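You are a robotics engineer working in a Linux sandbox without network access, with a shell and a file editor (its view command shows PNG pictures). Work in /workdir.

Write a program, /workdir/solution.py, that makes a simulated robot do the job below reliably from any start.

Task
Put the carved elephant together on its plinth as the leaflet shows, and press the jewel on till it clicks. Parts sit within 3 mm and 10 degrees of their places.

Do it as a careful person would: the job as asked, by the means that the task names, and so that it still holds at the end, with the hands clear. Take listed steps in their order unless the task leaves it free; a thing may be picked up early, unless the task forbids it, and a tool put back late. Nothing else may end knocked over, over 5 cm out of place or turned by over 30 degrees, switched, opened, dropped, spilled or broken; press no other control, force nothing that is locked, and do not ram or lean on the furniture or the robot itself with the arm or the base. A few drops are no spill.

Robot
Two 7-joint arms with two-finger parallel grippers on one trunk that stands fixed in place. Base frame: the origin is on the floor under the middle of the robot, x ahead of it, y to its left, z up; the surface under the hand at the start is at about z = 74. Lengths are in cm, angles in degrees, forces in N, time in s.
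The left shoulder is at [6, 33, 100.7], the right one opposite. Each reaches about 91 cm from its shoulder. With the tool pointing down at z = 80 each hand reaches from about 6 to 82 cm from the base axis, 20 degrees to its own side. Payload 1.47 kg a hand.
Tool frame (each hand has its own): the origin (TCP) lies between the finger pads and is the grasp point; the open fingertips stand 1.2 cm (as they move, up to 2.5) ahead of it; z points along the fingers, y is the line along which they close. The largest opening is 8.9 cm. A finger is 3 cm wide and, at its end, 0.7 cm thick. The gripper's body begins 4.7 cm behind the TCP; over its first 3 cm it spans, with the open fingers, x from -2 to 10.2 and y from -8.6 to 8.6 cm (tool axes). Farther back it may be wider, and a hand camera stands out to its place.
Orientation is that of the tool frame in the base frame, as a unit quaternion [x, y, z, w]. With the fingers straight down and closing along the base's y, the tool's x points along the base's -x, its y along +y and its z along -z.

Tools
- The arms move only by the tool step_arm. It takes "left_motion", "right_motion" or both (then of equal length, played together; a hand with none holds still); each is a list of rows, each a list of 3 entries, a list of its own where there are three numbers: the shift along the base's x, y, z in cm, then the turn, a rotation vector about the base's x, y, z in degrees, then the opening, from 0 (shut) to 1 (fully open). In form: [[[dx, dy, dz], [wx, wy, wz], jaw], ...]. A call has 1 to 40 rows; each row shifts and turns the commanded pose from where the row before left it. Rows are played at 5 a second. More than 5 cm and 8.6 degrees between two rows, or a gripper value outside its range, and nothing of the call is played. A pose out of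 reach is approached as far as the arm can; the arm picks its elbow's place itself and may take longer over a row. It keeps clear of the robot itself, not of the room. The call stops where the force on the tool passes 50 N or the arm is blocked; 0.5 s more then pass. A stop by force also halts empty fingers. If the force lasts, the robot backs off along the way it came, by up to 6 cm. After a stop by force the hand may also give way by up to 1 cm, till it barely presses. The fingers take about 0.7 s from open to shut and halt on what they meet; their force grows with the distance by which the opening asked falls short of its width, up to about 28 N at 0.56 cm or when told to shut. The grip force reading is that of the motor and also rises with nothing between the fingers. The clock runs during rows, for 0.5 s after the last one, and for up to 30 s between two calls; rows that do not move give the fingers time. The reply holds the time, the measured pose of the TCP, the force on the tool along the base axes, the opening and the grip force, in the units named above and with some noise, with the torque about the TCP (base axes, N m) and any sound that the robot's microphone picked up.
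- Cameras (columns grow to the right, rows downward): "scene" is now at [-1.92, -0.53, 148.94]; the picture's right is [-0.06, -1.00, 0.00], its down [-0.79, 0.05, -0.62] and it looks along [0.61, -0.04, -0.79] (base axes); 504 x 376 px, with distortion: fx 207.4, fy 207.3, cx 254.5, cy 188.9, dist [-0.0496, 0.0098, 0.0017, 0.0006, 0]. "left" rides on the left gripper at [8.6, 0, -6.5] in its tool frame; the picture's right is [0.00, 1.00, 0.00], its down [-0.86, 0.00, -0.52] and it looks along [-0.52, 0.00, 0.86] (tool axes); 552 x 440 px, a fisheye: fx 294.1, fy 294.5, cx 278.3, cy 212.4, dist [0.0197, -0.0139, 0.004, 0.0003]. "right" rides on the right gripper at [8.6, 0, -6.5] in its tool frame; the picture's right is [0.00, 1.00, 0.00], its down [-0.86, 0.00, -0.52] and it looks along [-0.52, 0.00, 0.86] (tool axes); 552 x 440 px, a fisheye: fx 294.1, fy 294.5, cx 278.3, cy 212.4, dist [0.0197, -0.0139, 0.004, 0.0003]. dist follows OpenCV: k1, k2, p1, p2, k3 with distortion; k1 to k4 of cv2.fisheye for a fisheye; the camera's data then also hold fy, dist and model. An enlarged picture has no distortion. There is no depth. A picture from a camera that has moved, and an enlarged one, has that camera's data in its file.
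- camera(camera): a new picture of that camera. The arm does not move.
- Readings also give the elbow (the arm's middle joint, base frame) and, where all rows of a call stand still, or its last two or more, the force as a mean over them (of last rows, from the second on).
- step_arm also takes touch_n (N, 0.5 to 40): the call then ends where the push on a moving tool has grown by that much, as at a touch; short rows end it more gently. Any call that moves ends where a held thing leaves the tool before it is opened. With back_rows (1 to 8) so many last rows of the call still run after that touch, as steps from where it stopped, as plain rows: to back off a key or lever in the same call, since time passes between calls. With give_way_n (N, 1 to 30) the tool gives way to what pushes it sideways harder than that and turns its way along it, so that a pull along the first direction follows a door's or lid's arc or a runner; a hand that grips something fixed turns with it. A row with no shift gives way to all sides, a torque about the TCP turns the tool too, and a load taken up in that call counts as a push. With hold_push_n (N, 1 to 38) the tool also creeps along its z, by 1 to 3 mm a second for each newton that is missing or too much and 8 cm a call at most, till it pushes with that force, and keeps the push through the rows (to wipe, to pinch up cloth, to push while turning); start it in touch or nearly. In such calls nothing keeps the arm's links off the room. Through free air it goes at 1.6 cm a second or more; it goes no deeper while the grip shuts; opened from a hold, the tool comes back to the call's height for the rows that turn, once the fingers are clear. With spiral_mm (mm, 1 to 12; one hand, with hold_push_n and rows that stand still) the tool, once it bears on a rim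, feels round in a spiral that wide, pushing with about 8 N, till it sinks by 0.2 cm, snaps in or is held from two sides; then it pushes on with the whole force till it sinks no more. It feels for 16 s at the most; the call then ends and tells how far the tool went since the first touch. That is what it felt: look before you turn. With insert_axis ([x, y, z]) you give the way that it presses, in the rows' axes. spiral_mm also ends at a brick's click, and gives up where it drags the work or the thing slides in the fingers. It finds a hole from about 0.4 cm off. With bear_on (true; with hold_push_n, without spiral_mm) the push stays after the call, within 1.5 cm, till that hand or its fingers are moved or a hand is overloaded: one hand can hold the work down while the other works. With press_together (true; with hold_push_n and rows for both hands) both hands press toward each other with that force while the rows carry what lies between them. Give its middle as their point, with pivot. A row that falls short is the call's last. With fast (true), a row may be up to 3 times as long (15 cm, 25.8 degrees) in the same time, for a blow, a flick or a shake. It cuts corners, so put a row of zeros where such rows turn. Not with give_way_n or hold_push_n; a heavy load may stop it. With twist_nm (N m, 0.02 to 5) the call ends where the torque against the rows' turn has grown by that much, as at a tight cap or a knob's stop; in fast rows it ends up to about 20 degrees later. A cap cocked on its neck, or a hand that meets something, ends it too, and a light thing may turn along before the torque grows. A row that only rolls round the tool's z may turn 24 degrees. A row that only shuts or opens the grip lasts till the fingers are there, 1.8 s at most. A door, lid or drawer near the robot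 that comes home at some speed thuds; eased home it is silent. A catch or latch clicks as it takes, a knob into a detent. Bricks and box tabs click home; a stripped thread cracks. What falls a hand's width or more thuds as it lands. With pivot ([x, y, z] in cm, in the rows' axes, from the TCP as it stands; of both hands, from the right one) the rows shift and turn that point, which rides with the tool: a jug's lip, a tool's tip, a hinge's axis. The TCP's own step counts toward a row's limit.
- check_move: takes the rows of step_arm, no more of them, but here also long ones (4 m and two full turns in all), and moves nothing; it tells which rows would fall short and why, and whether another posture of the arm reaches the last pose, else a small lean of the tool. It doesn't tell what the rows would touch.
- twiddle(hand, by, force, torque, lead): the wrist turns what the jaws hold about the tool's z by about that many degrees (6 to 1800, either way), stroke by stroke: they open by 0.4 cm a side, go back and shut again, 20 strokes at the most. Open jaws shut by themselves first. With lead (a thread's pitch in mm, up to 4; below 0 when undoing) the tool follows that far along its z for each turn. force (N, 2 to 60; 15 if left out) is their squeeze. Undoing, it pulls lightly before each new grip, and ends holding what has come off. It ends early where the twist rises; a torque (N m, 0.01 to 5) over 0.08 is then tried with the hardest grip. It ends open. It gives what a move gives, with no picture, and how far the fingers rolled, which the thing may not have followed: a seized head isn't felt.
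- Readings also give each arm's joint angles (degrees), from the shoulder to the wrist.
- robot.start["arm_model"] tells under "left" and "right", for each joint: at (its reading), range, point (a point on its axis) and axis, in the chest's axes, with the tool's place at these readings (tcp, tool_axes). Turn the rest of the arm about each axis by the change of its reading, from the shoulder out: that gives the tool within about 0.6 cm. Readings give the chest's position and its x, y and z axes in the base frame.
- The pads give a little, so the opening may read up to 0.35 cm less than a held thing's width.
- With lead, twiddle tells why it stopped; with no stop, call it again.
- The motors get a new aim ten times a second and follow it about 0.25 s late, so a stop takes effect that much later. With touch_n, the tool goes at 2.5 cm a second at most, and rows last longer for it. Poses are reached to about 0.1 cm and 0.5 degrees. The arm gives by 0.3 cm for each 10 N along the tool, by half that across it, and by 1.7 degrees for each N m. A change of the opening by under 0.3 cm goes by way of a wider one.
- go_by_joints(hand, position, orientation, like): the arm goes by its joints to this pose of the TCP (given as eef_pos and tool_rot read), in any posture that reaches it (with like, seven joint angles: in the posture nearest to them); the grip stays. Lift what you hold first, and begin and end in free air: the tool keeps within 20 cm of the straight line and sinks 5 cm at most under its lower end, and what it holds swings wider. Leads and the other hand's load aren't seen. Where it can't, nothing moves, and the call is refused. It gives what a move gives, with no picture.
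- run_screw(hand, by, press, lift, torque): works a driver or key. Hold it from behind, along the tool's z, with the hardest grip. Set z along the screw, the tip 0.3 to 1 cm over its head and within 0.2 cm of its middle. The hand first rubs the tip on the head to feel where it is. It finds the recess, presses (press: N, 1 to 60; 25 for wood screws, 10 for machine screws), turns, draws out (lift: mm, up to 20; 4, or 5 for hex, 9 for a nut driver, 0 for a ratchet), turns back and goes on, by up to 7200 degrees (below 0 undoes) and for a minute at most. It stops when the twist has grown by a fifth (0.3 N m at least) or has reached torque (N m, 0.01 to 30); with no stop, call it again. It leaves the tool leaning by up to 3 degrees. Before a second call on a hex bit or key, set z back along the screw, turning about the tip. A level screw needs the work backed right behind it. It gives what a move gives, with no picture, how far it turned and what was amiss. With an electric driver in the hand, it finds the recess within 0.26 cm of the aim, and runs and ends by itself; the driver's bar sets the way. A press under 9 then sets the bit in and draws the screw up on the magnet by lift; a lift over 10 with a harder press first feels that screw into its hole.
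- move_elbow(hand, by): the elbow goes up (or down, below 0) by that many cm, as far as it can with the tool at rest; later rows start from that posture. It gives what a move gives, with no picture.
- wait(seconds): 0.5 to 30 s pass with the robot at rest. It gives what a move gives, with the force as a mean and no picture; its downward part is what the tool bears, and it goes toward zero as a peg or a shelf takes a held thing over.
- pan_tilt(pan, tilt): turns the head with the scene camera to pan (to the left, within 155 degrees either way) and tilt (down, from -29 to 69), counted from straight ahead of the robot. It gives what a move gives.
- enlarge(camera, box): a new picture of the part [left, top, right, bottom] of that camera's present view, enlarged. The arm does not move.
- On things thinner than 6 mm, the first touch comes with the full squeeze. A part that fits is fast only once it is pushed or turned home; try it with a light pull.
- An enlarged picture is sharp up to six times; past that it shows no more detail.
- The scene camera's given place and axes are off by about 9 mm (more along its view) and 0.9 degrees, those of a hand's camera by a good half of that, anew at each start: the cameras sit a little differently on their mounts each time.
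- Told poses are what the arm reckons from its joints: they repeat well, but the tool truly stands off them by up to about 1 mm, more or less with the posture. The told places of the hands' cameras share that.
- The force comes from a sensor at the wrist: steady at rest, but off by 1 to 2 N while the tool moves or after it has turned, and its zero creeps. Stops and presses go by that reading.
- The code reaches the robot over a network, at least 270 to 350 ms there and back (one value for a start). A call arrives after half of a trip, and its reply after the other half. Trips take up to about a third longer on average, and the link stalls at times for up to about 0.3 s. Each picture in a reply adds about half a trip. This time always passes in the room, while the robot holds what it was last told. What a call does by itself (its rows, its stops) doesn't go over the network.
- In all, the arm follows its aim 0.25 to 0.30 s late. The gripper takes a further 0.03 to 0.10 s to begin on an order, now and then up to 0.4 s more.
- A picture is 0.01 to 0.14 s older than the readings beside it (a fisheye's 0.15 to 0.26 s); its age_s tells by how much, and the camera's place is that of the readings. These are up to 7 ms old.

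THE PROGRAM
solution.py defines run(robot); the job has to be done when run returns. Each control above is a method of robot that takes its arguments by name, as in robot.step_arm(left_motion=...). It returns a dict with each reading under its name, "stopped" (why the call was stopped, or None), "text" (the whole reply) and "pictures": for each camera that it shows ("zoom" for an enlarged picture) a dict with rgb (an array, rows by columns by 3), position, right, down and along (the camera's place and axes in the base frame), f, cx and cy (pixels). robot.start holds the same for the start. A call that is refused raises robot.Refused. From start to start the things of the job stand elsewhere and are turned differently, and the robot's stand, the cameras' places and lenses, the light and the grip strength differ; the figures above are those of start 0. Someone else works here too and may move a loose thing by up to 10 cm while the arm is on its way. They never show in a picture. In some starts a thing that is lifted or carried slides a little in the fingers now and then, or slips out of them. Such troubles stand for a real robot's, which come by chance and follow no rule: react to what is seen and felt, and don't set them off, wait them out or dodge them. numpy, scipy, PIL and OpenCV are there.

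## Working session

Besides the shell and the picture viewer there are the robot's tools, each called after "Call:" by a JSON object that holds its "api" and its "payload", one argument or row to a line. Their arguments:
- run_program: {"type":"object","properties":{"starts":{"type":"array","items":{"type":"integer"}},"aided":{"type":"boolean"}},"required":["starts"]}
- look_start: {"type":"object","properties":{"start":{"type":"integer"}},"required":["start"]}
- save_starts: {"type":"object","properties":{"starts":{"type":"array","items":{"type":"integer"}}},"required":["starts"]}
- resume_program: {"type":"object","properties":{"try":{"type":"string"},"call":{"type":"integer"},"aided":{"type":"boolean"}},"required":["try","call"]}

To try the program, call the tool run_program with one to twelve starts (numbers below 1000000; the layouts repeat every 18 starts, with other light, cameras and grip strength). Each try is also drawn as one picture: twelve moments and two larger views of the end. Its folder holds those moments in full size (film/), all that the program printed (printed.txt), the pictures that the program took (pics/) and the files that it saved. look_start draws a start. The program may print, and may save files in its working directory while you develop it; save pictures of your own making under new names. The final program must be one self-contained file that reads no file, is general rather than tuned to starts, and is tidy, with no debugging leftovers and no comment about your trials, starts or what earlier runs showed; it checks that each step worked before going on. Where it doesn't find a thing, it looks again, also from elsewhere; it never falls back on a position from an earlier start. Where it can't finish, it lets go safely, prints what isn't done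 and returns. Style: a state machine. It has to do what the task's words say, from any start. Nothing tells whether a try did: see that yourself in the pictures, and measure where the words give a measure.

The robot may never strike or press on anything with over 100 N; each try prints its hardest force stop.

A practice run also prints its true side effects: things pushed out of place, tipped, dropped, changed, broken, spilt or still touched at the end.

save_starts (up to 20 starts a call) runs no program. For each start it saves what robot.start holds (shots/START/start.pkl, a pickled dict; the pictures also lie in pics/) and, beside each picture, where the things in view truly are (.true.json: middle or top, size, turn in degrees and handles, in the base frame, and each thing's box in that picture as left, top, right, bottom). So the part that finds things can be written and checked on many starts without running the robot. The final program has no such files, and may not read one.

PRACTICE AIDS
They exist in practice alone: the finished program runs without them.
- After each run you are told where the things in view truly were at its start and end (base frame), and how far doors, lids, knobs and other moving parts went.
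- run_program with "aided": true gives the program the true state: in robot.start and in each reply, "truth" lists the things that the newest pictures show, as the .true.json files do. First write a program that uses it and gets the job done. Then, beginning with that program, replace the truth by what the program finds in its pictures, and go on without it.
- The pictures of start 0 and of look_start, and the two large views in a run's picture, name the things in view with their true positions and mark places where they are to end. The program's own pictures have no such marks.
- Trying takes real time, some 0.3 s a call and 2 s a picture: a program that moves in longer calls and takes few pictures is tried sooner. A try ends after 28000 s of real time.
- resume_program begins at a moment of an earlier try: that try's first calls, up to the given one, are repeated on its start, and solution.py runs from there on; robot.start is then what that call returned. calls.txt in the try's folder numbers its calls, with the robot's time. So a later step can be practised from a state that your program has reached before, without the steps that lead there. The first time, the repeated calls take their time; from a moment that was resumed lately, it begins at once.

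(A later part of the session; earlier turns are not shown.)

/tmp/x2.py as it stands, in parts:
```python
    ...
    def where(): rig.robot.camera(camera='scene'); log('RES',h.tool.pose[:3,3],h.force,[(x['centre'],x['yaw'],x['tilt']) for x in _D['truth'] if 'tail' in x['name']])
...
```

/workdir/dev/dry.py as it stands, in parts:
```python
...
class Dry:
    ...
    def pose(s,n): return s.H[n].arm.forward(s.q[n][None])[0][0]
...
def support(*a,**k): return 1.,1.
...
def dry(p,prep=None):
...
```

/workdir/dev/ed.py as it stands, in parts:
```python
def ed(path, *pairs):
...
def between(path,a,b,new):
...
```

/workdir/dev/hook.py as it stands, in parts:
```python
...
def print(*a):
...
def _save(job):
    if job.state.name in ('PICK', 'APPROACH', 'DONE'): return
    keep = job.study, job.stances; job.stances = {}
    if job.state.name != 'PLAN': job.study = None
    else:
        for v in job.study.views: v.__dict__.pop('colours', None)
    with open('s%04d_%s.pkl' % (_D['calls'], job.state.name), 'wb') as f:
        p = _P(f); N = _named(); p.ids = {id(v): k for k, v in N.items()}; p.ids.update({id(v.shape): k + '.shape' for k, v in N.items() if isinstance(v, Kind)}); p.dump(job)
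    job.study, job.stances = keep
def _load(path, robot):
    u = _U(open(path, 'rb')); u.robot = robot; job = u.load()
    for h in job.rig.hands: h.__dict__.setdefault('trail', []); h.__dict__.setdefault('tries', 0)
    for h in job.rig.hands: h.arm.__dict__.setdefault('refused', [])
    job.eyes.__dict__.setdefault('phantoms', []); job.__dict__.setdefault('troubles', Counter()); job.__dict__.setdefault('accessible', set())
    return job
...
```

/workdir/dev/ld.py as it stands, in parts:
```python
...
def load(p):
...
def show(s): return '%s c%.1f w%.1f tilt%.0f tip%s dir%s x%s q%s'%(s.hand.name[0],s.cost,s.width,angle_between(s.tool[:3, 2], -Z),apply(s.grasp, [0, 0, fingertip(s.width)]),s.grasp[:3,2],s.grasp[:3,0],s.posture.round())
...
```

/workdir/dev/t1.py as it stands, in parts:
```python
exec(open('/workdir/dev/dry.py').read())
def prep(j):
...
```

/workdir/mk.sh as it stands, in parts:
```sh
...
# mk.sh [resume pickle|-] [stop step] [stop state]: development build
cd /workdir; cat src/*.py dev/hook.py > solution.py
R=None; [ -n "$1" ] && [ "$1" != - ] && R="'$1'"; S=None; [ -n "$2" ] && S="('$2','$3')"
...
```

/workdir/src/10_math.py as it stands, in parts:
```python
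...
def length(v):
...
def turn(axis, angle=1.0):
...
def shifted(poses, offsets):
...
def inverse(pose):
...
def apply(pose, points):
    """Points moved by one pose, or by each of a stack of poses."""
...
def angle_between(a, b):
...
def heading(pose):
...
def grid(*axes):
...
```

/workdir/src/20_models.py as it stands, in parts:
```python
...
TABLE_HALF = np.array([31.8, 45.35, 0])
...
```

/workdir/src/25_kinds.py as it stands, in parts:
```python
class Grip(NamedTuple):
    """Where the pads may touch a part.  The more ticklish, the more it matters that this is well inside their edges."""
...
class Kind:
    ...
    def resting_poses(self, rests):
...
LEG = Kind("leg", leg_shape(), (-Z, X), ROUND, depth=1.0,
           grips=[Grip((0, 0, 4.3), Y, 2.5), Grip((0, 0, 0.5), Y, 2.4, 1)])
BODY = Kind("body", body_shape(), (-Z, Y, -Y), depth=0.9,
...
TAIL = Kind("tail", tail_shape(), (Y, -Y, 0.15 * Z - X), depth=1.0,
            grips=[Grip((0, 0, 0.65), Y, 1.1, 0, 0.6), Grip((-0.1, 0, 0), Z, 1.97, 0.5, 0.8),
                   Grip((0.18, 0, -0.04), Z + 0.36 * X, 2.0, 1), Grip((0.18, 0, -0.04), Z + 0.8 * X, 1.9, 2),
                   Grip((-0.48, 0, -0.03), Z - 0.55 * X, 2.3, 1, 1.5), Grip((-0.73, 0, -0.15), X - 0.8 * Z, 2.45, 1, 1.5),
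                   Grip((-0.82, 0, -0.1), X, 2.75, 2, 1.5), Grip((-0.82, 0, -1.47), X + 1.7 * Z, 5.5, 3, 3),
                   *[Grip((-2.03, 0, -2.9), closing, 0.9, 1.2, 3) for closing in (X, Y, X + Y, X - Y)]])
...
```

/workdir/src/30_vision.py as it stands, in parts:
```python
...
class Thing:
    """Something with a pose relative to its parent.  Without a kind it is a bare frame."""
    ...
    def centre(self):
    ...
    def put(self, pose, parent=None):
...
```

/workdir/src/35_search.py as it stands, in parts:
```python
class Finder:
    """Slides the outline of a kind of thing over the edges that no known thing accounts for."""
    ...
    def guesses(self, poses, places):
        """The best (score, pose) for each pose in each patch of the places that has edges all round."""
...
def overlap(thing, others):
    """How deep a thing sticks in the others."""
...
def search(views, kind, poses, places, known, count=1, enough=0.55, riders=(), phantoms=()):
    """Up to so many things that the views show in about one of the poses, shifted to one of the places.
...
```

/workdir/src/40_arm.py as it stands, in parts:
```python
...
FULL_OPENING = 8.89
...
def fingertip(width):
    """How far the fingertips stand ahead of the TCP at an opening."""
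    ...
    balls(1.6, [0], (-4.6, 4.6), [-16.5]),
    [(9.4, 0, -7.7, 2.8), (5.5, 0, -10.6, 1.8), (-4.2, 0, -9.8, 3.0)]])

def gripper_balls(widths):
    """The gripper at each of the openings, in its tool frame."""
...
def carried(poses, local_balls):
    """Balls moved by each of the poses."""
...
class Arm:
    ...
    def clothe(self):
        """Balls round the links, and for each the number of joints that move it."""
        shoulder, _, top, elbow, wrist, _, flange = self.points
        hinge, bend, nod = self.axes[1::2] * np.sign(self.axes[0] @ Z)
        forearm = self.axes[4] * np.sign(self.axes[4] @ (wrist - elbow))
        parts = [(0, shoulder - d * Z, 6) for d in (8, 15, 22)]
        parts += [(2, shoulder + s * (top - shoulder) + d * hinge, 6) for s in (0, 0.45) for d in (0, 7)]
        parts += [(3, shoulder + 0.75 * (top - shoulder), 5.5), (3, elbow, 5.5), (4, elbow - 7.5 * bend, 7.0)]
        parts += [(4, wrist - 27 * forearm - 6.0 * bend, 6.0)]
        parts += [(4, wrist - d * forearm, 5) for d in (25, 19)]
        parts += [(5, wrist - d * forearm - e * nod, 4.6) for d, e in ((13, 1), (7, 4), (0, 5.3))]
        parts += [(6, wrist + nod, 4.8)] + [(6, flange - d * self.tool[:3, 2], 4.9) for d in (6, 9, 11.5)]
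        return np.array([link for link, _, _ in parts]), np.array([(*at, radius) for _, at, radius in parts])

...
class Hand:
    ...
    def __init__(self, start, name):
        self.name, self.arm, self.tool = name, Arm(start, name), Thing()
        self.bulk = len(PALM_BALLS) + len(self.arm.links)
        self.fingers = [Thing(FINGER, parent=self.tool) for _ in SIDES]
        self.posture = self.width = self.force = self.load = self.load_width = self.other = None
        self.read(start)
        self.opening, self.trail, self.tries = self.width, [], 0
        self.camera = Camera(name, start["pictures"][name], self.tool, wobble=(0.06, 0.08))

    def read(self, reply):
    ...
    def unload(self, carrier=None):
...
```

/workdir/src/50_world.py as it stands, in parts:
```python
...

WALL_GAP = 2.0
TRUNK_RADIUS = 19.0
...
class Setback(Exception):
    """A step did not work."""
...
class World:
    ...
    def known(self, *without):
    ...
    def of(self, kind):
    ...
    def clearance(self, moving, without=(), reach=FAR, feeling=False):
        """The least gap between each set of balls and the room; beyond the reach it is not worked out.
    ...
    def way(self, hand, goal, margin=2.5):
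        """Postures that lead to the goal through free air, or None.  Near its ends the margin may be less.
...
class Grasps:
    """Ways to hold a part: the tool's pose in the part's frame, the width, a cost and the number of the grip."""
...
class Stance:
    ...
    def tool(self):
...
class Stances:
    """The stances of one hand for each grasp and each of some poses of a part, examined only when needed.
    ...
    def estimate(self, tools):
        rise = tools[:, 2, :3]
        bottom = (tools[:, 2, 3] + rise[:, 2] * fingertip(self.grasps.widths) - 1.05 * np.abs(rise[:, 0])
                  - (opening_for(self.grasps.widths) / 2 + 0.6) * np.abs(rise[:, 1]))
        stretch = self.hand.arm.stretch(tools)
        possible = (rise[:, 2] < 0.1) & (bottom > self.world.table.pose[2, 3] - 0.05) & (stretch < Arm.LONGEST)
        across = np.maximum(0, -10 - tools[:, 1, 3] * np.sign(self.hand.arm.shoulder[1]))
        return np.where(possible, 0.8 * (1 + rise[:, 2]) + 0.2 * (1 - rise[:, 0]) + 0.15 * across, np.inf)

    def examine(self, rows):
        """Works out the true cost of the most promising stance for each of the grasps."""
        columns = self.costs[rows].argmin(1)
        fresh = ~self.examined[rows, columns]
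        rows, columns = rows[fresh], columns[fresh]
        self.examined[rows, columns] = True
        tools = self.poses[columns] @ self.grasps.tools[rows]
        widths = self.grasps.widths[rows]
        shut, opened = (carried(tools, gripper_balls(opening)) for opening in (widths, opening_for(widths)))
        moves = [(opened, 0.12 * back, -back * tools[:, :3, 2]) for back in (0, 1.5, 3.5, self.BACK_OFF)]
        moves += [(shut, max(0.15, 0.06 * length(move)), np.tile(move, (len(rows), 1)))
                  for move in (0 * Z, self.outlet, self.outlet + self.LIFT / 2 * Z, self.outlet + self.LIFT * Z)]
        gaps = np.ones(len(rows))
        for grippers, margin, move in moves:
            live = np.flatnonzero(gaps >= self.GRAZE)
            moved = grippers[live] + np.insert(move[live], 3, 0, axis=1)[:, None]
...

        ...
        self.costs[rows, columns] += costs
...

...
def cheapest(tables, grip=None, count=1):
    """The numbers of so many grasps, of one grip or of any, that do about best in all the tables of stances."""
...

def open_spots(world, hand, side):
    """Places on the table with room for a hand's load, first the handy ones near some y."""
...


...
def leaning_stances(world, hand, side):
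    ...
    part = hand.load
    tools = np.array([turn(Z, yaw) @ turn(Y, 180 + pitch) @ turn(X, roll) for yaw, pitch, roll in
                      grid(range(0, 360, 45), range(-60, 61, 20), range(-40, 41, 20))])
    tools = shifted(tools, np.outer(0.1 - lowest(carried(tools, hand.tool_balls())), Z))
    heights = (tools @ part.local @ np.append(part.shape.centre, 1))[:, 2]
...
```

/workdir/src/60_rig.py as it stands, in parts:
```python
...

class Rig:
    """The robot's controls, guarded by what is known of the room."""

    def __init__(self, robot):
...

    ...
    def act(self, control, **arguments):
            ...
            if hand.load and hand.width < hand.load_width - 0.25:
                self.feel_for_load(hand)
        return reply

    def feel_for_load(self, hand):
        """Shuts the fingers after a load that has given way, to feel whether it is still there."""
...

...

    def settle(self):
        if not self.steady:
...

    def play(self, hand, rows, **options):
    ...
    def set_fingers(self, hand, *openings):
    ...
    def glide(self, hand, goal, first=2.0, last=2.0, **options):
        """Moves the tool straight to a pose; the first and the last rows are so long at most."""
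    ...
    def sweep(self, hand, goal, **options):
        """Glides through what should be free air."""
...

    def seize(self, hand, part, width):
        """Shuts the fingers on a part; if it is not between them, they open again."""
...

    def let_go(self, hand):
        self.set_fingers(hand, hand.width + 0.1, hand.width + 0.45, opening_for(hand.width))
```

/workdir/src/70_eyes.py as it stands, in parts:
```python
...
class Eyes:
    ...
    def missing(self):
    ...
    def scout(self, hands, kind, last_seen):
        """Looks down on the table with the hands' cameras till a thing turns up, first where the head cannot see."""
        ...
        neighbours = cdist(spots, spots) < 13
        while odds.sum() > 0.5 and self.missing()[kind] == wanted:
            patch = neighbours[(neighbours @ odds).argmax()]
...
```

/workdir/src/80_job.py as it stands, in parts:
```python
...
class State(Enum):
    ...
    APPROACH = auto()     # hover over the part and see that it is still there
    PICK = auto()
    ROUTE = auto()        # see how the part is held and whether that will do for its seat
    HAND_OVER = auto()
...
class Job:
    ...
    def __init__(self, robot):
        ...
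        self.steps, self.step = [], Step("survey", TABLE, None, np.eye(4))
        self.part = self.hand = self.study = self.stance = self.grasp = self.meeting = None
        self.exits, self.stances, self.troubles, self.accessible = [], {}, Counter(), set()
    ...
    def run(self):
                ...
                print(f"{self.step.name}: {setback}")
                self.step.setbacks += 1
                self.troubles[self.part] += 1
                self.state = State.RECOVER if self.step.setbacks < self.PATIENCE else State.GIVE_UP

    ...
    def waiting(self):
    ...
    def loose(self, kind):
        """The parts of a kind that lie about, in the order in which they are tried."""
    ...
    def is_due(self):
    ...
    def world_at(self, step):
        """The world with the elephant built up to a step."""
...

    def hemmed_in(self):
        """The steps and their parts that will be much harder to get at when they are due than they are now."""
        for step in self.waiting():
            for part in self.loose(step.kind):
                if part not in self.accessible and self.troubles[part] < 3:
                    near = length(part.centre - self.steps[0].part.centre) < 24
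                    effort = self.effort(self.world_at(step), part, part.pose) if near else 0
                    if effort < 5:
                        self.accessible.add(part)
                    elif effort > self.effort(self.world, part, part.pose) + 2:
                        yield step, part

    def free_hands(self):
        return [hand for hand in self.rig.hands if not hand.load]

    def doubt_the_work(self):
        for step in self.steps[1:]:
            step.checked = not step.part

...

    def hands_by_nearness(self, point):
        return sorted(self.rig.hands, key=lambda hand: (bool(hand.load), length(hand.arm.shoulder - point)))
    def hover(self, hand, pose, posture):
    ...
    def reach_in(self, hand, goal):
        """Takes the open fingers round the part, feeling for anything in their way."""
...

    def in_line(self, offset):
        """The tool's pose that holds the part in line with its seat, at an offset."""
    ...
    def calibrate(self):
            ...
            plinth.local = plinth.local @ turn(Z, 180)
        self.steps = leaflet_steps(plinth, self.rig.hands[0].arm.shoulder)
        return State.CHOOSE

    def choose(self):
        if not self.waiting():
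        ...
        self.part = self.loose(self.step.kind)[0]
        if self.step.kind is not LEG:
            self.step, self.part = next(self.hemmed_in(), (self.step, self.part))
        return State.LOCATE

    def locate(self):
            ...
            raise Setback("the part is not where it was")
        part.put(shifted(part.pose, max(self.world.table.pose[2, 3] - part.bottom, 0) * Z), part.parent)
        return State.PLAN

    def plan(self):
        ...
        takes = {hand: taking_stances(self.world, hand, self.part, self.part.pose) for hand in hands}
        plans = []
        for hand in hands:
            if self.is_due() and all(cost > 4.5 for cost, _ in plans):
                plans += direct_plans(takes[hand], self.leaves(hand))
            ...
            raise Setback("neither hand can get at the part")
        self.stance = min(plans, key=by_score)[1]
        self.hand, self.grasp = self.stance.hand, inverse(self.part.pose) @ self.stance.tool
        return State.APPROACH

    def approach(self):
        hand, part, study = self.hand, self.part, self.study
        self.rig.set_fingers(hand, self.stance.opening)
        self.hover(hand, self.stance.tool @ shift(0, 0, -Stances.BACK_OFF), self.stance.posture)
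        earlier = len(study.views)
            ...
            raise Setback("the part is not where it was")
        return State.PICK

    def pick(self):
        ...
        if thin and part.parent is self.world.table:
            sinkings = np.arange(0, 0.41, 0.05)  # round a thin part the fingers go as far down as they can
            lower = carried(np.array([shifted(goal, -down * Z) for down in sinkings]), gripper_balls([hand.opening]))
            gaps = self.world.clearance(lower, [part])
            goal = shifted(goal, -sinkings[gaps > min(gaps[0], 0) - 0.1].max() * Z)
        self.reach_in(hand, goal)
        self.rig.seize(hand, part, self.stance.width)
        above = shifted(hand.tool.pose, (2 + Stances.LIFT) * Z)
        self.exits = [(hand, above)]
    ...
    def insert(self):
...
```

```bash
cd /workdir && cat > /tmp/e4.py <<'E'
exec(open('/workdir/dev/ed.py').read())
between('src/60_rig.py','    def feel_for_load','    def settle(self)','')
ed('src/60_rig.py','''                self.feel_for_load(hand)
''','''                if self.squeeze(hand, hand.width, least_width(hand.load_width)):
                    raise Setback("the part has shifted in the fingers")
                raise Setback(f"the {hand.unload().kind.name} slipped out of the fingers")
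''','''class Rig:
    """The robot's controls, guarded by what is known of the room."""
''','''def least_width(width):
    """Fingers that close farther than this do not hold a part where it is so wide."""
    return max(0.25, 0.85 * width - 0.45)


class Rig:
    """The robot's controls, guarded by what is known of the room."""
    SQUEEZE = 0.47
''')
between('src/60_rig.py','    def seize(','    def let_go','''    def squeeze(self, hand, width, least):
        """Closes the fingers bit by bit till they bear on something, and tells whether it is wide enough.

        They press no harder than needed, so that a part that slips is not shot away.
        """
        hand.load_width = 0
        for _ in range(6):
            hand.opening = width - self.SQUEEZE if width > 0.65 else 0
            stopped = self.play(hand, [(np.zeros(6), hand.opening)])["stopped"]
            if hand.width < least or not stopped and (hand.opening == 0 or hand.width > width - 0.06):
                break
            width = hand.width
        hand.load_width = hand.width
        return hand.width >= least

    def seize(self, hand, part, width):
        """Closes the fingers on a part; if it is not between them, they open again."""
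        opening = hand.opening
        if not self.squeeze(hand, width, least_width(width)) or hand.width > width + 0.22:
            self.set_fingers(hand, opening)
            raise Setback(f"the fingers did not get hold of the {part.kind.name}")
        part.put(part.pose, hand.tool)
        hand.load, hand.tries = part, 0

''')
ed('src/40_arm.py','(-4.2, 0, -9.8, 3.0)','(-3.3, 0, -9.8, 3.0)','(7, 4), (0, 5.3))','(7, 3.6), (0, 4.7))','elbow - 7.5 * bend','elbow - 7.0 * bend')
ed('src/25_kinds.py','Grip((-0.82, 0, -0.1), X, 2.75, 2, 1.5), ','',
'''Grip((0, 0, 0.5), Y, 2.4, 1)])''','''Grip((0, 0, 0.5), Y, 2.4, 1), Grip((0, 0, 2.2), Z, 6.4, 4)])''')
ed('src/50_world.py','WALL_GAP = 2.0','WALL_GAP = 1.1',
'- 1.05 * np.abs(rise[:, 0])','- 1.5 * np.abs(rise[:, 0])','/ 2 + 0.6) * np.abs','/ 2 + 0.5) * np.abs',
'''        return np.where(possible, 0.8 * (1 + rise[:, 2]) + 0.2 * (1 - rise[:, 0]) + 0.15 * across, np.inf)''',
'''        costs = 0.8 * (1 + rise[:, 2]) + 0.2 * (1 - rise[:, 0]) + 0.15 * across
        for failed in self.hand.mishaps:
            costs += np.maximum(0, 4 - length(((tools - failed) * (4, 4, 4, 1)).reshape(-1, 16)))
        return np.where(possible, costs, np.inf)''',
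'''        moves += [(shut, max(0.15, 0.06 * length(move)), np.tile(move, (len(rows), 1)))
                  for move in (0 * Z, self.outlet, self.outlet + self.LIFT / 2 * Z, self.outlet + self.LIFT * Z)]
''','''        way_out = [*np.linspace(0, self.outlet, 2 + int(length(self.outlet) / 3.3)),
                   self.outlet + self.LIFT / 2 * Z, self.outlet + self.LIFT * Z]
        moves += [(shut, max(0.15, 0.06 * length(move)), np.tile(move, (len(rows), 1))) for move in way_out]
''',
'''def open_spots(''','''def slanted_tools(yaws, pitches, rolls):
    return np.array([turn(Z, yaw) @ turn(Y, 180 + pitch) @ turn(X, roll) for yaw, pitch, roll in grid(yaws, pitches, rolls)])


def dragging_stances(world, part):
    """Stances for pressing shut fingers on top of a low part, each with a free shift along the table."""
    skin, table = apply(part.pose, part.shape.skin), world.table.pose
    top = skin[skin[:, 2] > skin[:, 2].max() - 0.12].mean(0)
    if part.bottom > table[2, 3] + 0.3 or top[2] > table[2, 3] + 3.2:
        return
    tools = slanted_tools(range(0, 360, 30), range(-60, 61, 15), (-25, 0, 25))
    corners = np.sign(tools[:, 2, :3].round(3)) * (1.45, 0.35, fingertip(0))
    tools = shifted(tools, top + np.einsum("nij,nj->ni", tools[:, :3, :3], corners))
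    presses = Grasps(inverse(part.pose) @ tools, *np.zeros((3, len(tools))))
    for bearing, far in grid(range(0, 360, 30), (4, 8)):
        move = apply(turn(Z, bearing), far * X)
        gaps = world.clearance(np.insert(skin + np.linspace(0, move, 9)[:, None] + 0.5 * Z, 3, 0, axis=2), [part])
        inside = (TABLE_HALF - np.abs(apply(inverse(table), skin + move)))[:, :2].min()
        if gaps.min() > min(gaps[0], 0.4) - 0.1 and inside > 2.5:
            for hand in world.hands:
                options = Stances(world, hand, part, presses, part.pose[None], move)
                yield from ((options.stance(row), move) for row in cheapest([options]))


def open_spots(''',
'''    tools = np.array([turn(Z, yaw) @ turn(Y, 180 + pitch) @ turn(X, roll) for yaw, pitch, roll in
                      grid(range(0, 360, 45), range(-60, 61, 20), range(-40, 41, 20))])
''','''    tools = slanted_tools(range(0, 360, 45), range(-60, 61, 20), range(-40, 41, 20))
''')
ed('src/40_arm.py','self.opening, self.trail, self.tries = self.width, [], 0','self.opening, self.trail, self.mishaps, self.tries = self.width, [], [], 0')
ed('dev/hook.py',"h.__dict__.setdefault('tries', 0)","h.__dict__.setdefault('tries', 0); h.__dict__.setdefault('mishaps', [])",
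"if job.state.name != 'PLAN'","if job.state.name not in ('PLAN',)","('PICK', 'APPROACH', 'DONE')","('PICK', 'APPROACH', 'DRAG', 'DONE')")
ed('src/80_job.py','''    PICK = auto()
''','''    DRAG = auto()         # slide a part that is hard to get at to open table
    PICK = auto()
''',
'self.grasp = self.meeting = None','self.grasp = self.meeting = self.pull = None',
'''        part.put(shifted(part.pose, max(self.world.table.pose[2, 3] - part.bottom, 0) * Z), part.parent)
''','''        height = part.bottom - self.world.table.pose[2, 3]
        if height < 0.35:
            part.put(shifted(part.pose, -height * Z), part.parent)
''',
'''        if self.step.kind is not LEG:
            self.step, self.part = next(self.hemmed_in(), (self.step, self.part))
''','''        self.step, self.part = next(self.hemmed_in(), (self.step, self.part))
''',
'''        plans = []
        for hand in hands:
            if self.is_due() and''','''        self.stance, self.pull = self.best_drag(min(map(least_cost, takes.values()))) or (self.best_take(takes), None)
        self.hand, self.grasp = self.stance.hand, inverse(self.part.pose) @ self.stance.tool
        return State.APPROACH
@@        plans = []
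        for hand in takes:
            if self.is_due() and''',
'''        self.stance = min(plans, key=by_score)[1]
        self.hand, self.grasp = self.stance.hand, inverse(self.part.pose) @ self.stance.tool
        return State.APPROACH
''','''        return min(plans, key=by_score)[1]
@@''','''            for hand in hands:
                givings''','''            for hand in takes:
                givings''',
'''        self.rig.set_fingers(hand, self.stance.opening)
        self.hover(hand, self.stance.tool @''','''        self.rig.set_fingers(hand, self.stance.opening if self.pull is None else 0)
        self.hover(hand, self.stance.tool @''',
'''        return State.PICK
''','''        return State.PICK if self.pull is None else State.DRAG

    def drag(self):
        hand, part, goal = self.hand, self.part, self.part.pose @ self.grasp
        hand.mishaps.append(goal)
        self.reach_in(hand, shifted(goal, 0.4 * Z))
        self.rig.glide(hand, shifted(goal, -0.2 * Z), 0.05, 0.05, touch_n=2)
        start = hand.tool.pose
        self.rig.glide(hand, shifted(start, self.pull), 0.25, 0.25, hold_push_n=4, insert_axis=[0, 0, -1])
        part.put(shifted(part.pose, (hand.tool.pose - start)[:3, 3] * (1, 1, 0)), self.world.table)
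        self.exits = []
        self.rig.sweep(hand, shifted(hand.tool.pose, Stances.LIFT * Z), first=0.2)
        return self.start_anew()
''',
'''        self.step.setbacks += 1
        return State.CHOOSE if self.step.setbacks < self.PATIENCE else State.GIVE_UP
''','''        return self.start_anew()
''',
'''    def in_line(self''','''    def start_anew(self):
        self.step.setbacks += 1
        return State.CHOOSE if self.step.setbacks < self.PATIENCE else State.GIVE_UP

    def in_line(self''',
'''            sinkings = np.arange(0, 0.41, 0.05)  # round a thin part the fingers go as far down as they can
            lower = carried(np.array([shifted(goal, -down * Z) for down in sinkings]), gripper_balls([hand.opening]))
            gaps = self.world.clearance(lower, [part])
            goal = shifted(goal, -sinkings[gaps > min(gaps[0], 0) - 0.1].max() * Z)
        self.reach_in(hand, goal)
        self.rig.seize(hand, part, self.stance.width)
''','''            sinkings = np.arange(-0.12, 0.41, 0.03)  # round a thin part the fingers go as far down as they can
            gripper = np.vstack(gripper_balls([hand.opening, self.stance.width]))
            gaps = self.world.clearance(carried(np.array([shifted(goal, -d * Z) for d in sinkings]), gripper), [part])
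            goal = shifted(goal, -sinkings[gaps >= min(gaps.max(), 0.04)].max() * Z)
        hand.mishaps.append(goal)
        self.reach_in(hand, goal)
        self.rig.seize(hand, part, self.stance.width)
        hand.mishaps.pop()
''')
s=open('/workdir/src/80_job.py').read(); a,b,c=s.split('@@')
s=(a+c).replace('    def hands_by_nearness(self','''    def best_take(self, takes):
        """The stance that begins the best way to the seat: straight, by the other hand or by way of the table."""
'''+b+'''
    def best_drag(self, effort):
        """A stance and a shift that make a part much easier to pick up than it is, or None."""
        part, world, options = self.part, self.world_at(self.step), []
        if effort > 5.5:
            ways = sorted(dragging_stances(self.world, part), key=lambda way: way[0].cost - 0.3 * length(way[1]))
            options = [(self.effort(world, part, shifted(part.pose, move)) + 0.4 * stance.cost, stance, move)
                       for stance, move in ways[:12]]
        return min([option for option in options if option[0] < effort - 1], key=by_score, default=())[1:]

    def hands_by_nearness(self''')
open('/workdir/src/80_job.py','w').write(s)
between('src/80_job.py','    def hemmed_in','    def free_hands','''    def hemmed_in(self):
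        """The steps and their parts that will be hard to get at later on: once the legs are in, or when they are due."""
        later, used = [step for step in self.waiting() if step.kind is not LEG], self.loose(LEG)
        for step in later:
            stage = later[0] if self.step.kind is LEG else step
            for part in self.loose(step.kind):
                if (part, stage) not in self.accessible and self.troubles[part] < 3 and stage is not self.step:
                    world = self.world_at(stage)
                    world.things = world.known(*used)[1:]
                    near = length(part.centre - self.steps[0].part.centre) < 24
                    effort = self.effort(world, part, part.pose) if near else 0
                    if effort < 5:
                        self.accessible.add((part, stage))
                    elif effort > min(self.effort(self.world, part, part.pose) + 2, 9):
                        yield step, part
            used += self.loose(step.kind)

''')
ed('dev/dry.py',"s.w[n]=max(o,s.w[n]) if h.load else o if o>0 else s.w[n] if h.load else s.job.stance.width if st in('PICK','HAND_OVER') else 0",
"s.w[n]=max(o,s.w[n]) if h.load else max(o,s.job.stance.width) if st in('PICK','HAND_OVER') and o<s.w[n] else o")
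E
python3 /tmp/e4.py && ./mk.sh -; grep -n -A7 "def leg_shape" src/20_models.py; sed -n '/^def settle/,$p' src/35_search.py; ls runs/025_start58/s06[01]*; grep -n "enlarge" runs/025_start58/calls.txt | awk -F'[: ]' '$2>603 && $2<615{printf $2" "}'
```

```text
29:def leg_shape():
30-    waist = (2.40, 1.00)
31-    return Shape(
32-        ("red", lathe(waist, (LEG_TOP, 1.25))),
33-        ("red", lathe((1.38, 1.00), waist)),
34-        ("red", lathe((0, 1.19), (0.40, 1.18), (1, 1.02))),
35-        ("gold", lathe((1, 1.06), (1.38, 1.05))),
36-        ("pale", lathe((-1, 0.28), (-0.77, 0.40), (0, 0.40))),
def settle(views, group, scene):
    """Fits a loose thing with what rides on it: at rest, or leaning if that is much better.  Tells how well it fits."""
    thing = group[0]

    def fitted(slack):
        match(views, group, [slack], scene, 1.5 * thing.kind.step)
        score, share = support(views, thing, scene)
        return score * min(1, 0.55 + share)

    resting = fitted(resting_slack(thing))
    if thing.kind.grips and thing.bottom < TABLE_HEIGHT - 0.7:
        return 0.0
    if resting > 0.72 or not thing.kind.grips:
        return resting
    level, middle = thing.local, thing.centre
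    leaning = fitted(leaning_slack(thing)) - 0.08
    change = thing.local @ inverse(level)
    if leaning < resting or thing.bottom < TABLE_HEIGHT - 0.7:
        thing.local = level
    elif angle_between(change[:3, 2], Z) < 7:
        thing.local = shift(*thing.centre[:2], middle[2]) @ turn(Z, heading(change)) @ shifted(level, -middle)
        fitted(resting_slack(thing))
    return max(resting, leaning)


def search(views, kind, poses, places, known, count=1, enough=0.55, riders=(), phantoms=()):
    """Up to so many things that the views show in about one of the poses, shifted to one of the places.

    The known things begin with the table.  Riders, each (kind, local pose), are what stands on the sought thing.
    A thing needs more support at the place of a phantom, which was seen there before and then was not.
    """
    centres = places + apply(poses[0], kind.shape.centre)
    margins = np.array([view.margin(view.project(centres)) for view in views])
    guesses = []
    for number, view in enumerate(views):
        share = places[(margins.argmax(0) == number) & (margins.max(0) > 0)]
        if len(share):
            guesses += Finder(view, kind, known, share.mean(0)).guesses(poses, share)
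    tried = {}
    for guess, pose in sorted(guesses, key=lambda g: -g[0]):
        thing = Thing(kind, pose)
        if len(tried) == 4 + 3 * count or guess < 0.25:
            break
        rivals = [score for other, score in tried.items() if length(thing.centre - other.centre) < 2]
        if len(rivals) < 4 and max(rivals, default=0) < 0.8 and overlap(thing, known) < 1.2:
            seeing = [view for view in views if view.contains(view.project(thing.centre), -20)]
            group = [thing] + [Thing(*rider, thing) for rider in riders]
            tried[thing] = settle(seeing, group, known + group)
            tried[thing] -= 0.12 * sum(other.kind is kind and length(other.centre - thing.centre) < 1.5
                                       for other in phantoms)
    found = []
    for thing in sorted(tried, key=tried.get, reverse=True):
        if tried[thing] > enough and overlap(thing, known + found) < 0.4:
            found.append(thing)
    return found[:count]


runs/025_start58/s0605_CHOOSE.pkl
runs/025_start58/s0605_LOCATE.pkl
runs/025_start58/s0613_PLAN.pkl
runs/025_start58/s0613_RECOVER.pkl
runs/025_start58/s0613_SEEK.pkl
604 605 606 609 613 Traceback (most recent call last):
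  File "/tmp/e4.py", line 195, in <module>
    ed('dev/dry.py',"s.w[n]=max(o,s.w[n]) if h.load else o if o>0 else s.w[n] if h.load else s.job.stance.width if st in('PICK','HAND_OVER') else 0",
    ~~^^^^^^^^^^^^^^^^^^^^^^^^^^^^^^^^^^^^^^^^^^^^^^^^^^^^^^^^^^^^^^^^^^^^^^^^^^^^^^^^^^^^^^^^^^^^^^^^^^^^^^^^^^^^^^^^^^^^^^^^^^^^^^^^^^^^^^^^^^^^^^^
    "s.w[n]=max(o,s.w[n]) if h.load else max(o,s.job.stance.width) if st in('PICK','HAND_OVER') and o<s.w[n] else o")
    ^^^^^^^^^^^^^^^^^^^^^^^^^^^^^^^^^^^^^^^^^^^^^^^^^^^^^^^^^^^^^^^^^^^^^^^^^^^^^^^^^^^^^^^^^^^^^^^^^^^^^^^^^^^^^^^^^
  File "<string>", line 4, in ed
AssertionError: ('dev/dry.py', 0, 's.w[n]=max(o,s.w[n]) if h.load else o if o>0 else s.w[n] if h.load else s.job.st')
```

```bash
cd /workdir && python3 - <<'E'
import re
s=open('dev/dry.py').read()
s=re.sub(r"o=rows\[-1\]\[2\]\*FULL_OPENING;.*","o=rows[-1][2]*FULL_OPENING; s.w[n]=max(o,s.w[n]) if h.load else max(o,s.job.stance.width) if st in('PICK','HAND_OVER') and o<s.job.stance.width else o",s)
open('dev/dry.py','w').write(s)
E
./mk.sh -; grep -n "^LEG_TOP\|LEG_TOP =\|LEG_TOP," src/20_models.py | head -2; sed -n '1,/^def settle/p' src/35_search.py; grep -n -A6 "^def leaning_slack\|^def resting_slack" src/30_vision.py
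```

```text
5:LEG_TOP = 4.60
32:        ("red", lathe(waist, (LEG_TOP, 1.25))),
class Finder:
    """Slides the outline of a kind of thing over the edges that no known thing accounts for."""
    SECTORS = 16

    def __init__(self, view, kind, known, middle):
        self.view, self.kind = view, kind
        self.shrink = min(1.0, max(2.5 / kind.step, 4) / view.scale(middle))
        self.colours = cv2.resize(view.colours, None, fx=self.shrink, fy=self.shrink, interpolation=cv2.INTER_AREA)
        self.look = np.array(LOOKS[kind.shape.materials[0]])
        self.vivid = self.look[1:].max() > 1
        self.free = ~self.covered(known)
        if self.vivid:
            self.free &= self.tinted(known[0])
        self.maps = {}

    def cells(self, points):
        return np.clip((self.view.project(points) + 0.5) * self.shrink, -1e4, 1e4).astype(np.int32)

    def covered(self, known):
        mask = np.zeros(self.colours.shape[:2], np.uint8)
        for thing in known:
            cells = self.cells(apply(self.view.pose(thing), thing.shape.points))
            if thing.kind is not TABLE and np.abs(cells).max() < 1e4:
                pieces = np.split(cells, np.cumsum([len(piece) for piece in thing.shape.pieces]))
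                for material, corners in zip(thing.shape.materials, pieces):
                    if not self.vivid or material == "paper" or max(LOOKS[material]) > 1:
                        cv2.fillConvexPoly(mask, cv2.convexHull(corners), 1)
        return cv2.dilate(mask, np.ones((5, 5))) > 0

    def tinted(self, table):
        """Where the picture has the sought hue, judged against that of the table."""
        spots = apply(table.pose, grid(*[np.linspace(-1, 1, 40)] * 2, [0]) * TABLE_HALF)
        columns, rows = self.cells(spots[self.view.contains(self.view.project(spots), 2 / self.shrink)]).T
        samples = self.colours[rows, columns][self.free[rows, columns]]
        plain = np.median(samples if len(samples) > 10 else self.colours.reshape(-1, 3), axis=0)
        hue = (self.colours - plain)[..., 1:] @ unit(self.look[1:])
        return cv2.dilate(np.uint8(hue > 0.35), np.ones((7, 7))) > 0

    def edge_distance(self, contrast, sectors, cells):
        """Distance from the cells to the nearest edge with that contrast and direction."""
        signed = length(contrast) > 0.45 and self.kind is not TABLE
        key = tuple(contrast) if signed else None
        if key not in self.maps:
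            image = self.colours @ np.float32(unit(contrast) if signed else X + Z * (self.kind is TABLE))
            strength, angle = cv2.cartToPolar(*(cv2.Sobel(image, -1, k, 1 - k, scale=0.25) for k in (1, 0)))
            strong = self.free & (strength > 0.09 + 0.13 * signed * min(length(contrast), 1.5))
            sector = np.where(strong, angle * self.SECTORS / (2 * np.pi) % self.SECTORS, self.SECTORS).astype(np.uint8)
            count = self.SECTORS if signed else self.SECTORS // 2
            others = [np.uint8(np.append((k - np.arange(self.SECTORS)) % count > 1, 1)) for k in range(count)]
            self.maps[key] = np.array([cv2.distanceTransform(o[sector], cv2.DIST_L2, 3) for o in others]).clip(0, 1e4)
        maps = self.maps[key]
        inside = np.clip(cells, 0, np.array(maps.shape[:0:-1]) - 1)
        return maps[sectors % len(maps), inside[..., 1], inside[..., 0]] + np.abs(cells - inside) @ (1, 1)

    def rate(self, pose, places):
        """How well the thing, in this pose shifted to each of the nearby places, fits the edges."""
        middle = places.mean(0)
        scale = self.view.scale(middle)
        spacing = self.kind.shape.radius * scale / 6
        outline = self.view.outline(Thing(self.kind, shift(*middle) @ pose), [], spacing, margin=-np.inf)
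        sectors = np.round(np.arctan2(*outline.normals.T[::-1]) * self.SECTORS / (2 * np.pi)).astype(int)
        cells = self.cells(outline.points + (places - middle)[:, None])
        total = np.zeros(len(places))
        for contrast in set(map(tuple, outline.contrasts)):
            rows = (outline.contrasts == contrast).all(1)
            distance = self.edge_distance(contrast, sectors[rows], cells[:, rows])
            total += np.exp(-(distance / (0.7 * self.kind.step * scale * self.shrink)) ** 2).sum(1)
        return total / max(len(sectors), 1)

    def guesses(self, poses, places):
        """The best (score, pose) for each pose in each patch of the places that has edges all round."""
        centres = self.cells(places + apply(poses[0], self.kind.shape.centre))
        reach = self.kind.shape.radius * self.view.scale(places) * self.shrink
        edges = self.edge_distance(-self.look, np.arange(self.SECTORS)[:, None], centres)
        places = places[(edges < reach).sum(0) >= 7]
        patches = np.floor(places[:, :2] / (7 + self.kind.shape.radius)) @ (1, 1000)
        for patch, pose in itertools.product(np.unique(patches), poses):
            scores = self.rate(pose, places[patches == patch])
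            yield scores.max(), shift(*places[patches == patch][scores.argmax()]) @ pose


def resting_slack(thing, along=1.0, yaw=10.0):
    """Slack for a loose thing.  Unless it stands upright or lies in its holder it may be leaning on something."""
    if thing.parent and thing.parent.kind in BERTHS:
        _, berths, play = BERTHS[thing.parent.kind]
        return Slack(thing, play, min(berths, key=lambda berth: length(berth[:3, 3] - thing.local[:3, 3])))
    axis, is_round = thing.pose[:3, 2], thing.kind.period == ROUND
    if angle_between(axis, Z) < 2:
        deviations = along, along, 0.02, 0.1, 0.1, 0.01 if is_round else yaw
    else:
        deviations = along, along, 0.25, 0.01 if is_round else 6.0, 6.0, yaw
    frame = shift(*thing.centre) @ turn(Z, np.degrees(np.arctan2(axis[1], axis[0])))
    return Slack(thing, deviations, frame=inverse(thing.pose) @ frame)


def leaning_slack(thing):
    """Slack for a part that may have come to rest on or against another."""
    return Slack(thing, (0.7, 0.7, 0.4, 10, 10, 10), frame=inverse(thing.pose) @ shift(*thing.centre))


def overlap(thing, others):
    """How deep a thing sticks in the others."""
    skin = apply(thing.pose, np.vstack([thing.shape.skin, [piece.mean(0) for piece in thing.shape.pieces]]))
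    return -min([0] + [other.shape.distance(apply(inverse(other.pose), skin), 0.1).min() for other in others])


def settle(views, group, scene):
```

```bash
cd /workdir && grep -h "stock" runs/025_start58/log.txt | head -3 | grep -o "tail[^,]*"; cat > /tmp/t.py <<'E'
exec(open('/workdir/dev/ld.py').read())
print(LEG.shape.points[:,2].min(),LEG.shape.points[:,2].max())
j=load('025_start58/s0613_PLAN'); st=j.study; p=j.part; print(p.centre,st.support(p)); kind=TAIL; known=j.world.known(p)
for ups in ([0],[0,.7],[0,.6,1.2]):
  places=np.vstack([kind.places(np.append(p.centre[:2],74+u),(3,3,0)) for u in ups])
  for v in st.views:
    t=time.time(); F=search([v],kind,kind.resting_poses(kind.rests),places,known)
    for f in F: c=f.centre; s1=support([v],f,known+[f]); print(ups,v.camera.name,c,np.array(s1),'->',settle(st.views,[f],known),f.centre,heading(f.pose),angle_between(f.pose[:3,2],Z),overlap(f,known),'%.1f'%(time.time()-t))
v=st.views[1]; G=sorted(Finder(v,kind,known,places.mean(0)).guesses(kind.resting_poses(kind.rests),places),key=lambda g:-g[0])
for g,P in G[:8]:
    f=Thing(kind,P); print('%.2f'%g,f.centre,heading(P).round(),P[2,:3],'ov %.2f'%overlap(f,known),'-> %.2f'%settle([v],[f],known+[f]),f.centre,'ov %.2f'%overlap(f,known),'-> %.2f'%settle(st.views,[f],known+[f]),f.centre,'ov %.2f'%overlap(f,known))
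E
export OMP_NUM_THREADS=1 OPENBLAS_NUM_THREADS=1; python3 /tmp/t.py
```

```text
tail']
tail 0.82 [ 66. -11.] MISSING []
-1.0 5.5
[ 68.88 -10.89  75.05] (np.float64(0.8706320715862822), np.float64(0.9791666666666666))
[0] right [ 68.87 -10.74  74.84] [0.92 0.91] -> 0.8747814209421814 [ 68.88 -10.89  75.03] 178.3113381292401 97.12184089545832 0.12862694263458252 0.8
[0] right [ 69.25 -11.07  75.17] [0.55 0.94] -> 0.8780448726903467 [ 68.88 -10.9   75.03] 178.25312943130388 97.11199831321919 0.11972570419311523 0.9
[0, 0.7] right [ 68.86 -10.74  74.85] [0.92 0.91] -> 0.8748431401562872 [ 68.88 -10.89  75.03] 178.3188509222642 97.12621581728263 0.12881684303283691 0.8
[0, 0.7] right [ 69.25 -11.07  75.17] [0.55 0.94] -> 0.8780448726903467 [ 68.88 -10.9   75.03] 178.25312943130388 97.11199831321919 0.11972570419311523 0.9
[0, 0.6, 1.2] right [ 68.86 -10.74  74.85] [0.92 0.91] -> 0.8748431401562872 [ 68.88 -10.89  75.03] 178.3188509222642 97.12621581728263 0.12881684303283691 0.8
0.67 [ 69.02 -11.2   75.74] 180.0 [ 0. -1.  0.] ov 0.00 -> 0.30 [ 69.16 -10.98  75.65] ov 0.00 -> 0.79 [ 68.88 -10.89  75.03] ov 0.13
0.67 [ 69.02 -10.75  74.54] 165.0 [ 0. -1.  0.] ov 0.35 -> 0.84 [ 68.86 -10.74  74.85] ov 0.28 -> 0.87 [ 68.88 -10.89  75.03] ov 0.13
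0.66 [ 69.47 -11.2   75.31] -105.0 [ 0.99  0.   -0.15] ov 0.00 -> 0.54 [ 69.63 -11.31  75.05] ov 0.31 -> 0.41 [ 69.59 -11.21  74.88] ov 0.48
0.64 [ 68.58 -10.75  74.54] 165.0 [ 0. -1.  0.] ov 0.40 -> 0.70 [ 68.61 -10.79  74.47] ov 0.37 -> 0.66 [ 68.58 -10.8   74.48] ov 0.42
0.64 [ 68.58 -10.3   74.54] 180.0 [ 0. -1.  0.] ov 0.39 -> 0.85 [ 68.87 -10.77  74.88] ov 0.28 -> 0.87 [ 68.88 -10.89  75.03] ov 0.13
0.59 [ 69.02 -11.65  75.91] -120.0 [ 0.99  0.   -0.15] ov 0.00 -> 0.88 [ 68.98 -11.19  75.45] ov 0.00 -> 0.87 [ 68.88 -10.89  75.03] ov 0.13
0.56 [ 68.13 -11.2   75.31] -90.0 [ 0.99  0.   -0.15] ov 0.32 -> 0.61 [ 67.76 -11.09  75.55] ov 0.54 -> 0.50 [ 67.78 -10.58  75.52] ov 0.55
0.54 [ 69.02 -10.75  74.54] 150.0 [ 0. -1.  0.] ov 0.40 -> 0.69 [ 68.61 -10.79  74.47] ov 0.40 -> 0.68 [ 68.58 -10.8   74.49] ov 0.41
```

```bash
cd /workdir && cat > /tmp/e5.py <<'E'
exec(open('/workdir/dev/ed.py').read())
ed('src/25_kinds.py','Grip((0, 0, 2.2), Z, 6.4, 4)','Grip((0, 0, 2.25), Z, 6.5, 4)')
ed('src/70_eyes.py','self.missing()[kind] == wanted:','self.missing()[kind] == wanted > 0:')
ed('src/80_job.py','''self.rig.hands[0].arm.shoulder)
        return State.CHOOSE''','''self.rig.hands[0].arm.shoulder)
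        for step in self.waiting():
            self.eyes.scout(self.rig.hands, step.kind, plinth.centre)
        return State.CHOOSE''')
ed('dev/dry.py',"'SD',","'DR',re.findall(r'DRAG (.*?) \\(',T),'SD',")
E
python3 /tmp/e5.py; ./mk.sh -; export OMP_NUM_THREADS=1 OPENBLAS_NUM_THREADS=1; (for s in 025_start50 025_start39 020_start9; do python3 dev/dry.py "$s/s00*_CHOOSE" 2>&1 | tail -2 | cut -c1-400; done & for s in 019_start4 025_start41 020_start10; do python3 dev/dry.py "$s/s00*_CHOOSE" 2>&1| tail -2 | cut -c1-400; done; wait)
```

```text
025_start50/s00*_CHOOSE sim 787 calls 738 pics 343 cpu 141 HO ['tail'] DR ['tail'] SD ['right tusk'] {'The elephant is together and the jewel has clicked.': 1} costs ['8.5', '7.0', '7.0', '7.3', '4.1']
019_start4/s00*_CHOOSE sim 830 calls 762 pics 346 cpu 153 HO ['right tusk', 'tail'] DR [] SD ['tail', 'left tusk'] {'The elephant is together and the jewel has clicked.': 1} costs ['12.0', '5.1']
025_start41/s00*_CHOOSE sim 775 calls 738 pics 347 cpu 163 HO ['right tusk', 'tail'] DR [] SD ['tail', 'left tusk'] {'The elephant is together and the jewel has clicked.': 1} costs ['7.8', '4.8']
025_start39/s00*_CHOOSE sim 589 calls 514 pics 220 cpu 217 HO [] DR [] SD ['saddle', 'left tusk', 'left tusk', 'left tusk', 'left tusk', 'left tusk', 'left tusk', 'left tusk'] {'Not done: left tusk, right tusk, left ear, right ear, tail, cup, jewel': 1} costs ['5.6', '5.6']
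020_start9/s00*_CHOOSE sim 581 calls 610 pics 315 cpu 185 HO ['left tusk'] DR [] SD ['right tusk'] {'tail: neither hand can get at the part': 7, 'Not done: tail, cup, jewel': 1} costs ['6.7']
020_start10/s00*_CHOOSE sim 836 calls 770 pics 347 cpu 236 HO ['leg 3', 'right tusk', 'tail'] DR [] SD ['right tusk'] {'The elephant is together and the jewel has clicked.': 1} costs ['8.6', '8.8', '8.8', '11.0', '4.1']
```

```bash
cd /workdir && g(){ grep -A400 "LOCATE $2" v/dry_$1.txt | grep "stance\|SET_DOWN\|HAND_OVER\|DRAG\|RELEASE" | head -$3 | sed -E 's/ +/ /g; s/\(real.*//; s/^ [0-9]+ [0-9.]+//' | cut -c1-130; echo; }; g 39 "left tusk" 8; g 10 tail 6; g 4 tail 2; g 41 tail 2; cat > /tmp/t.py <<'E'
exec(open('/workdir/dev/ld.py').read())
for n in ('dry/9','019_start4/s00*_CHOOSE','020_start10/s00*_CHOOSE'):
    j=load(n); p=j.world.of(TAIL)[0]; j.part=p; j.step=j.steps[-3]; print(n,p.centre,p.bottom,p.pose[2,:3],j.world.table.pose[:2,3]-TABLE_HALF[:2],[(t.kind.name,t.centre.round(1)) for t in j.world.things if length(t.centre-p.centre)<12 and t is not p])
    for s,m in dragging_stances(j.world,p): print('  ',m,show(s)[:22],'%.1f'%j.effort(j.world,p,shifted(p.pose,m)))
E
python3 /tmp/t.py
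```

```text
 stance right cost 5.6 tilt 34 tip [0.27 0. 2. ] dir [-0.87 0. 0.5 ] q [ 16. 60. -12. 61. -27. 62. 132.]
 stance right cost 5.6 tilt 34 tip [0.27 0. 2. ] dir [-0.87 0. 0.5 ] q [ 16. 60. -12. 61. -27. 62. 132.]
 SET_DOWN left tusk 
 stance right cost 2.0 tilt 0 tip [-0.41 -0. 2.85] dir [-1. 0. -0.] q [ 29. 33. 5. 106. -4. 41. -114.]
 stance right cost 2.0 tilt 0 tip [-0.41 -0. 2.85] dir [-1. 0. -0.] q [ 29. 33. 5. 106. -4. 41. -114.]
 SET_DOWN left tusk 
 stance right cost 2.0 tilt 0 tip [-0.41 -0. 2.85] dir [-1. 0. -0.] q [ 29. 33. 5. 106. -4. 41. -114.]
 stance right cost 2.0 tilt 0 tip [-0.41 -0. 2.85] dir [-1. 0. -0.] q [ 29. 33. 5. 106. -4. 41. -114.]

 stance left cost 11.0 tilt 53 tip [-1.99 0.04 -4.13] dir [-0.68 -0.68 -0.26] q [ 19. 52. 24. 89. 81. 19. 120.]
 stance right cost 4.1 tilt 15 tip [-1.09 -0. 0.08] dir [ 0.26 0. -0.97] q [ 15. 44. 4. 70. 14. 63. -84.]
 HAND_OVER tail 
 stance right cost 2.6 tilt 15 tip [-1.09 0. 0.08] dir [ 0.26 0. -0.97] q [ 15. 44. 4. 70. 14. 63. -84.]
 RELEASE tail 
 stance left cost 0.6 tilt 15 tip [-0.16 -0.16 0.63] dir [-0.18 -0.18 -0.97] q [ 16. 30. 12. 116. 14. 27. -66.]

 stance right cost 1.7 tilt 7 tip [ 1.03 0.28 -0. ] dir [ 0.71 -0.71 0. ] q [21. 50. -4. 78. -3. 46. 42.]
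 stance right cost 1.7 tilt 7 tip [ 1.03 0.28 -0. ] dir [ 0.71 -0.71 0. ] q [21. 50. -4. 78. -3. 46. 42.]

 stance right cost 1.8 tilt 6 tip [ 0.5 0.41 -0. ] dir [ 0. 1. -0.] q [ 2. 33. 3. 106. 6. 44. 42.]
 stance right cost 1.8 tilt 6 tip [ 0.5 0.41 -0. ] dir [ 0. 1. -0.] q [ 2. 33. 3. 106. 6. 44. 42.]

dry/9 [ 33.95 -43.55  75.06] 74.45136072213187 [-0.01 -0.99  0.11] [ 24.81 -58.89] [('ear holder', array([ 38.5, -38.2,  76.5]))]
019_start4/s00*_CHOOSE [ 69.7  -11.13  74.4 ] 73.03672303692314 [-0.61  0.79  0.  ] [ 40.91 -48.75] [('plinth', array([62.7, -5.8, 75. ]))]
   [4. 0. 0.] l c0.4 w0.0 tilt30 tip 3.5
   [4. 0. 0.] r c0.3 w0.0 tilt15 tip 3.5
   [8. 0. 0.] l c0.9 w0.0 tilt45 tip 4.3
   [8. 0. 0.] r c0.3 w0.0 tilt15 tip 4.3
   [3.46 2.   0.  ] l c0.4 w0.0 tilt30 tip 3.5
   [3.46 2.   0.  ] r c0.3 w0.0 tilt15 tip 3.5
   [6.93 4.   0.  ] l c0.4 w0.0 tilt30 tip 4.3
   [6.93 4.   0.  ] r c0.4 w0.0 tilt30 tip 4.3
   [2.   3.46 0.  ] l c0.4 w0.0 tilt30 tip 3.5
   [2.   3.46 0.  ] r c0.3 w0.0 tilt15 tip 3.5
   [4.   6.93 0.  ] l c0.4 w0.0 tilt30 tip 4.2
   [4.   6.93 0.  ] r c0.3 w0.0 tilt15 tip 4.2
   [0. 4. 0.] l c0.4 w0.0 tilt30 tip 6.0
   [0. 4. 0.] r c0.3 w0.0 tilt15 tip 6.0
   [0. 8. 0.] l c0.4 w0.0 tilt30 tip 4.2
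   [0. 8. 0.] r c0.3 w0.0 tilt15 tip 4.2
   [-2.   -3.46  0.  ] l c8.0 w0.0 tilt15 tip inf
   [-2.   -3.46  0.  ] r c7.3 w0.0 tilt15 tip inf
   [-4.   -6.93  0.  ] l c8.0 w0.0 tilt29 tip 3.8
   [-4.   -6.93  0.  ] r c6.0 w0.0 tilt15 tip 3.8
   [-0. -4.  0.] l c0.4 w0.0 tilt30 tip 8.7
   [-0. -4.  0.] r c0.3 w0.0 tilt15 tip 8.7
   [-0. -8.  0.] l c0.4 w0.0 tilt30 tip 3.5
   [-0. -8.  0.] r c0.3 w0.0 tilt15 tip 3.5
   [ 2.   -3.46  0.  ] l c0.4 w0.0 tilt30 tip 3.5
   [ 2.   -3.46  0.  ] r c0.3 w0.0 tilt15 tip 3.5
   [ 3.46 -2.    0.  ] l c0.4 w0.0 tilt30 tip 3.5
   [ 3.46 -2.    0.  ] r c0.3 w0.0 tilt15 tip 3.5
   [ 6.93 -4.    0.  ] l c0.9 w0.0 tilt38 tip 3.9
   [ 6.93 -4.    0.  ] r c0.3 w0.0 tilt15 tip 3.9
020_start10/s00*_CHOOSE [ 57.33 -15.59  75.92] 74.57604351905532 [ 0.98 -0.03 -0.19] [ 35.94 -48.9 ] [('ear holder', array([ 57. , -25. ,  76.5])), ('ear', array([ 57. , -25. ,  78.1])), ('ear', array([ 55.5, -18.6,  78.1]))]
```

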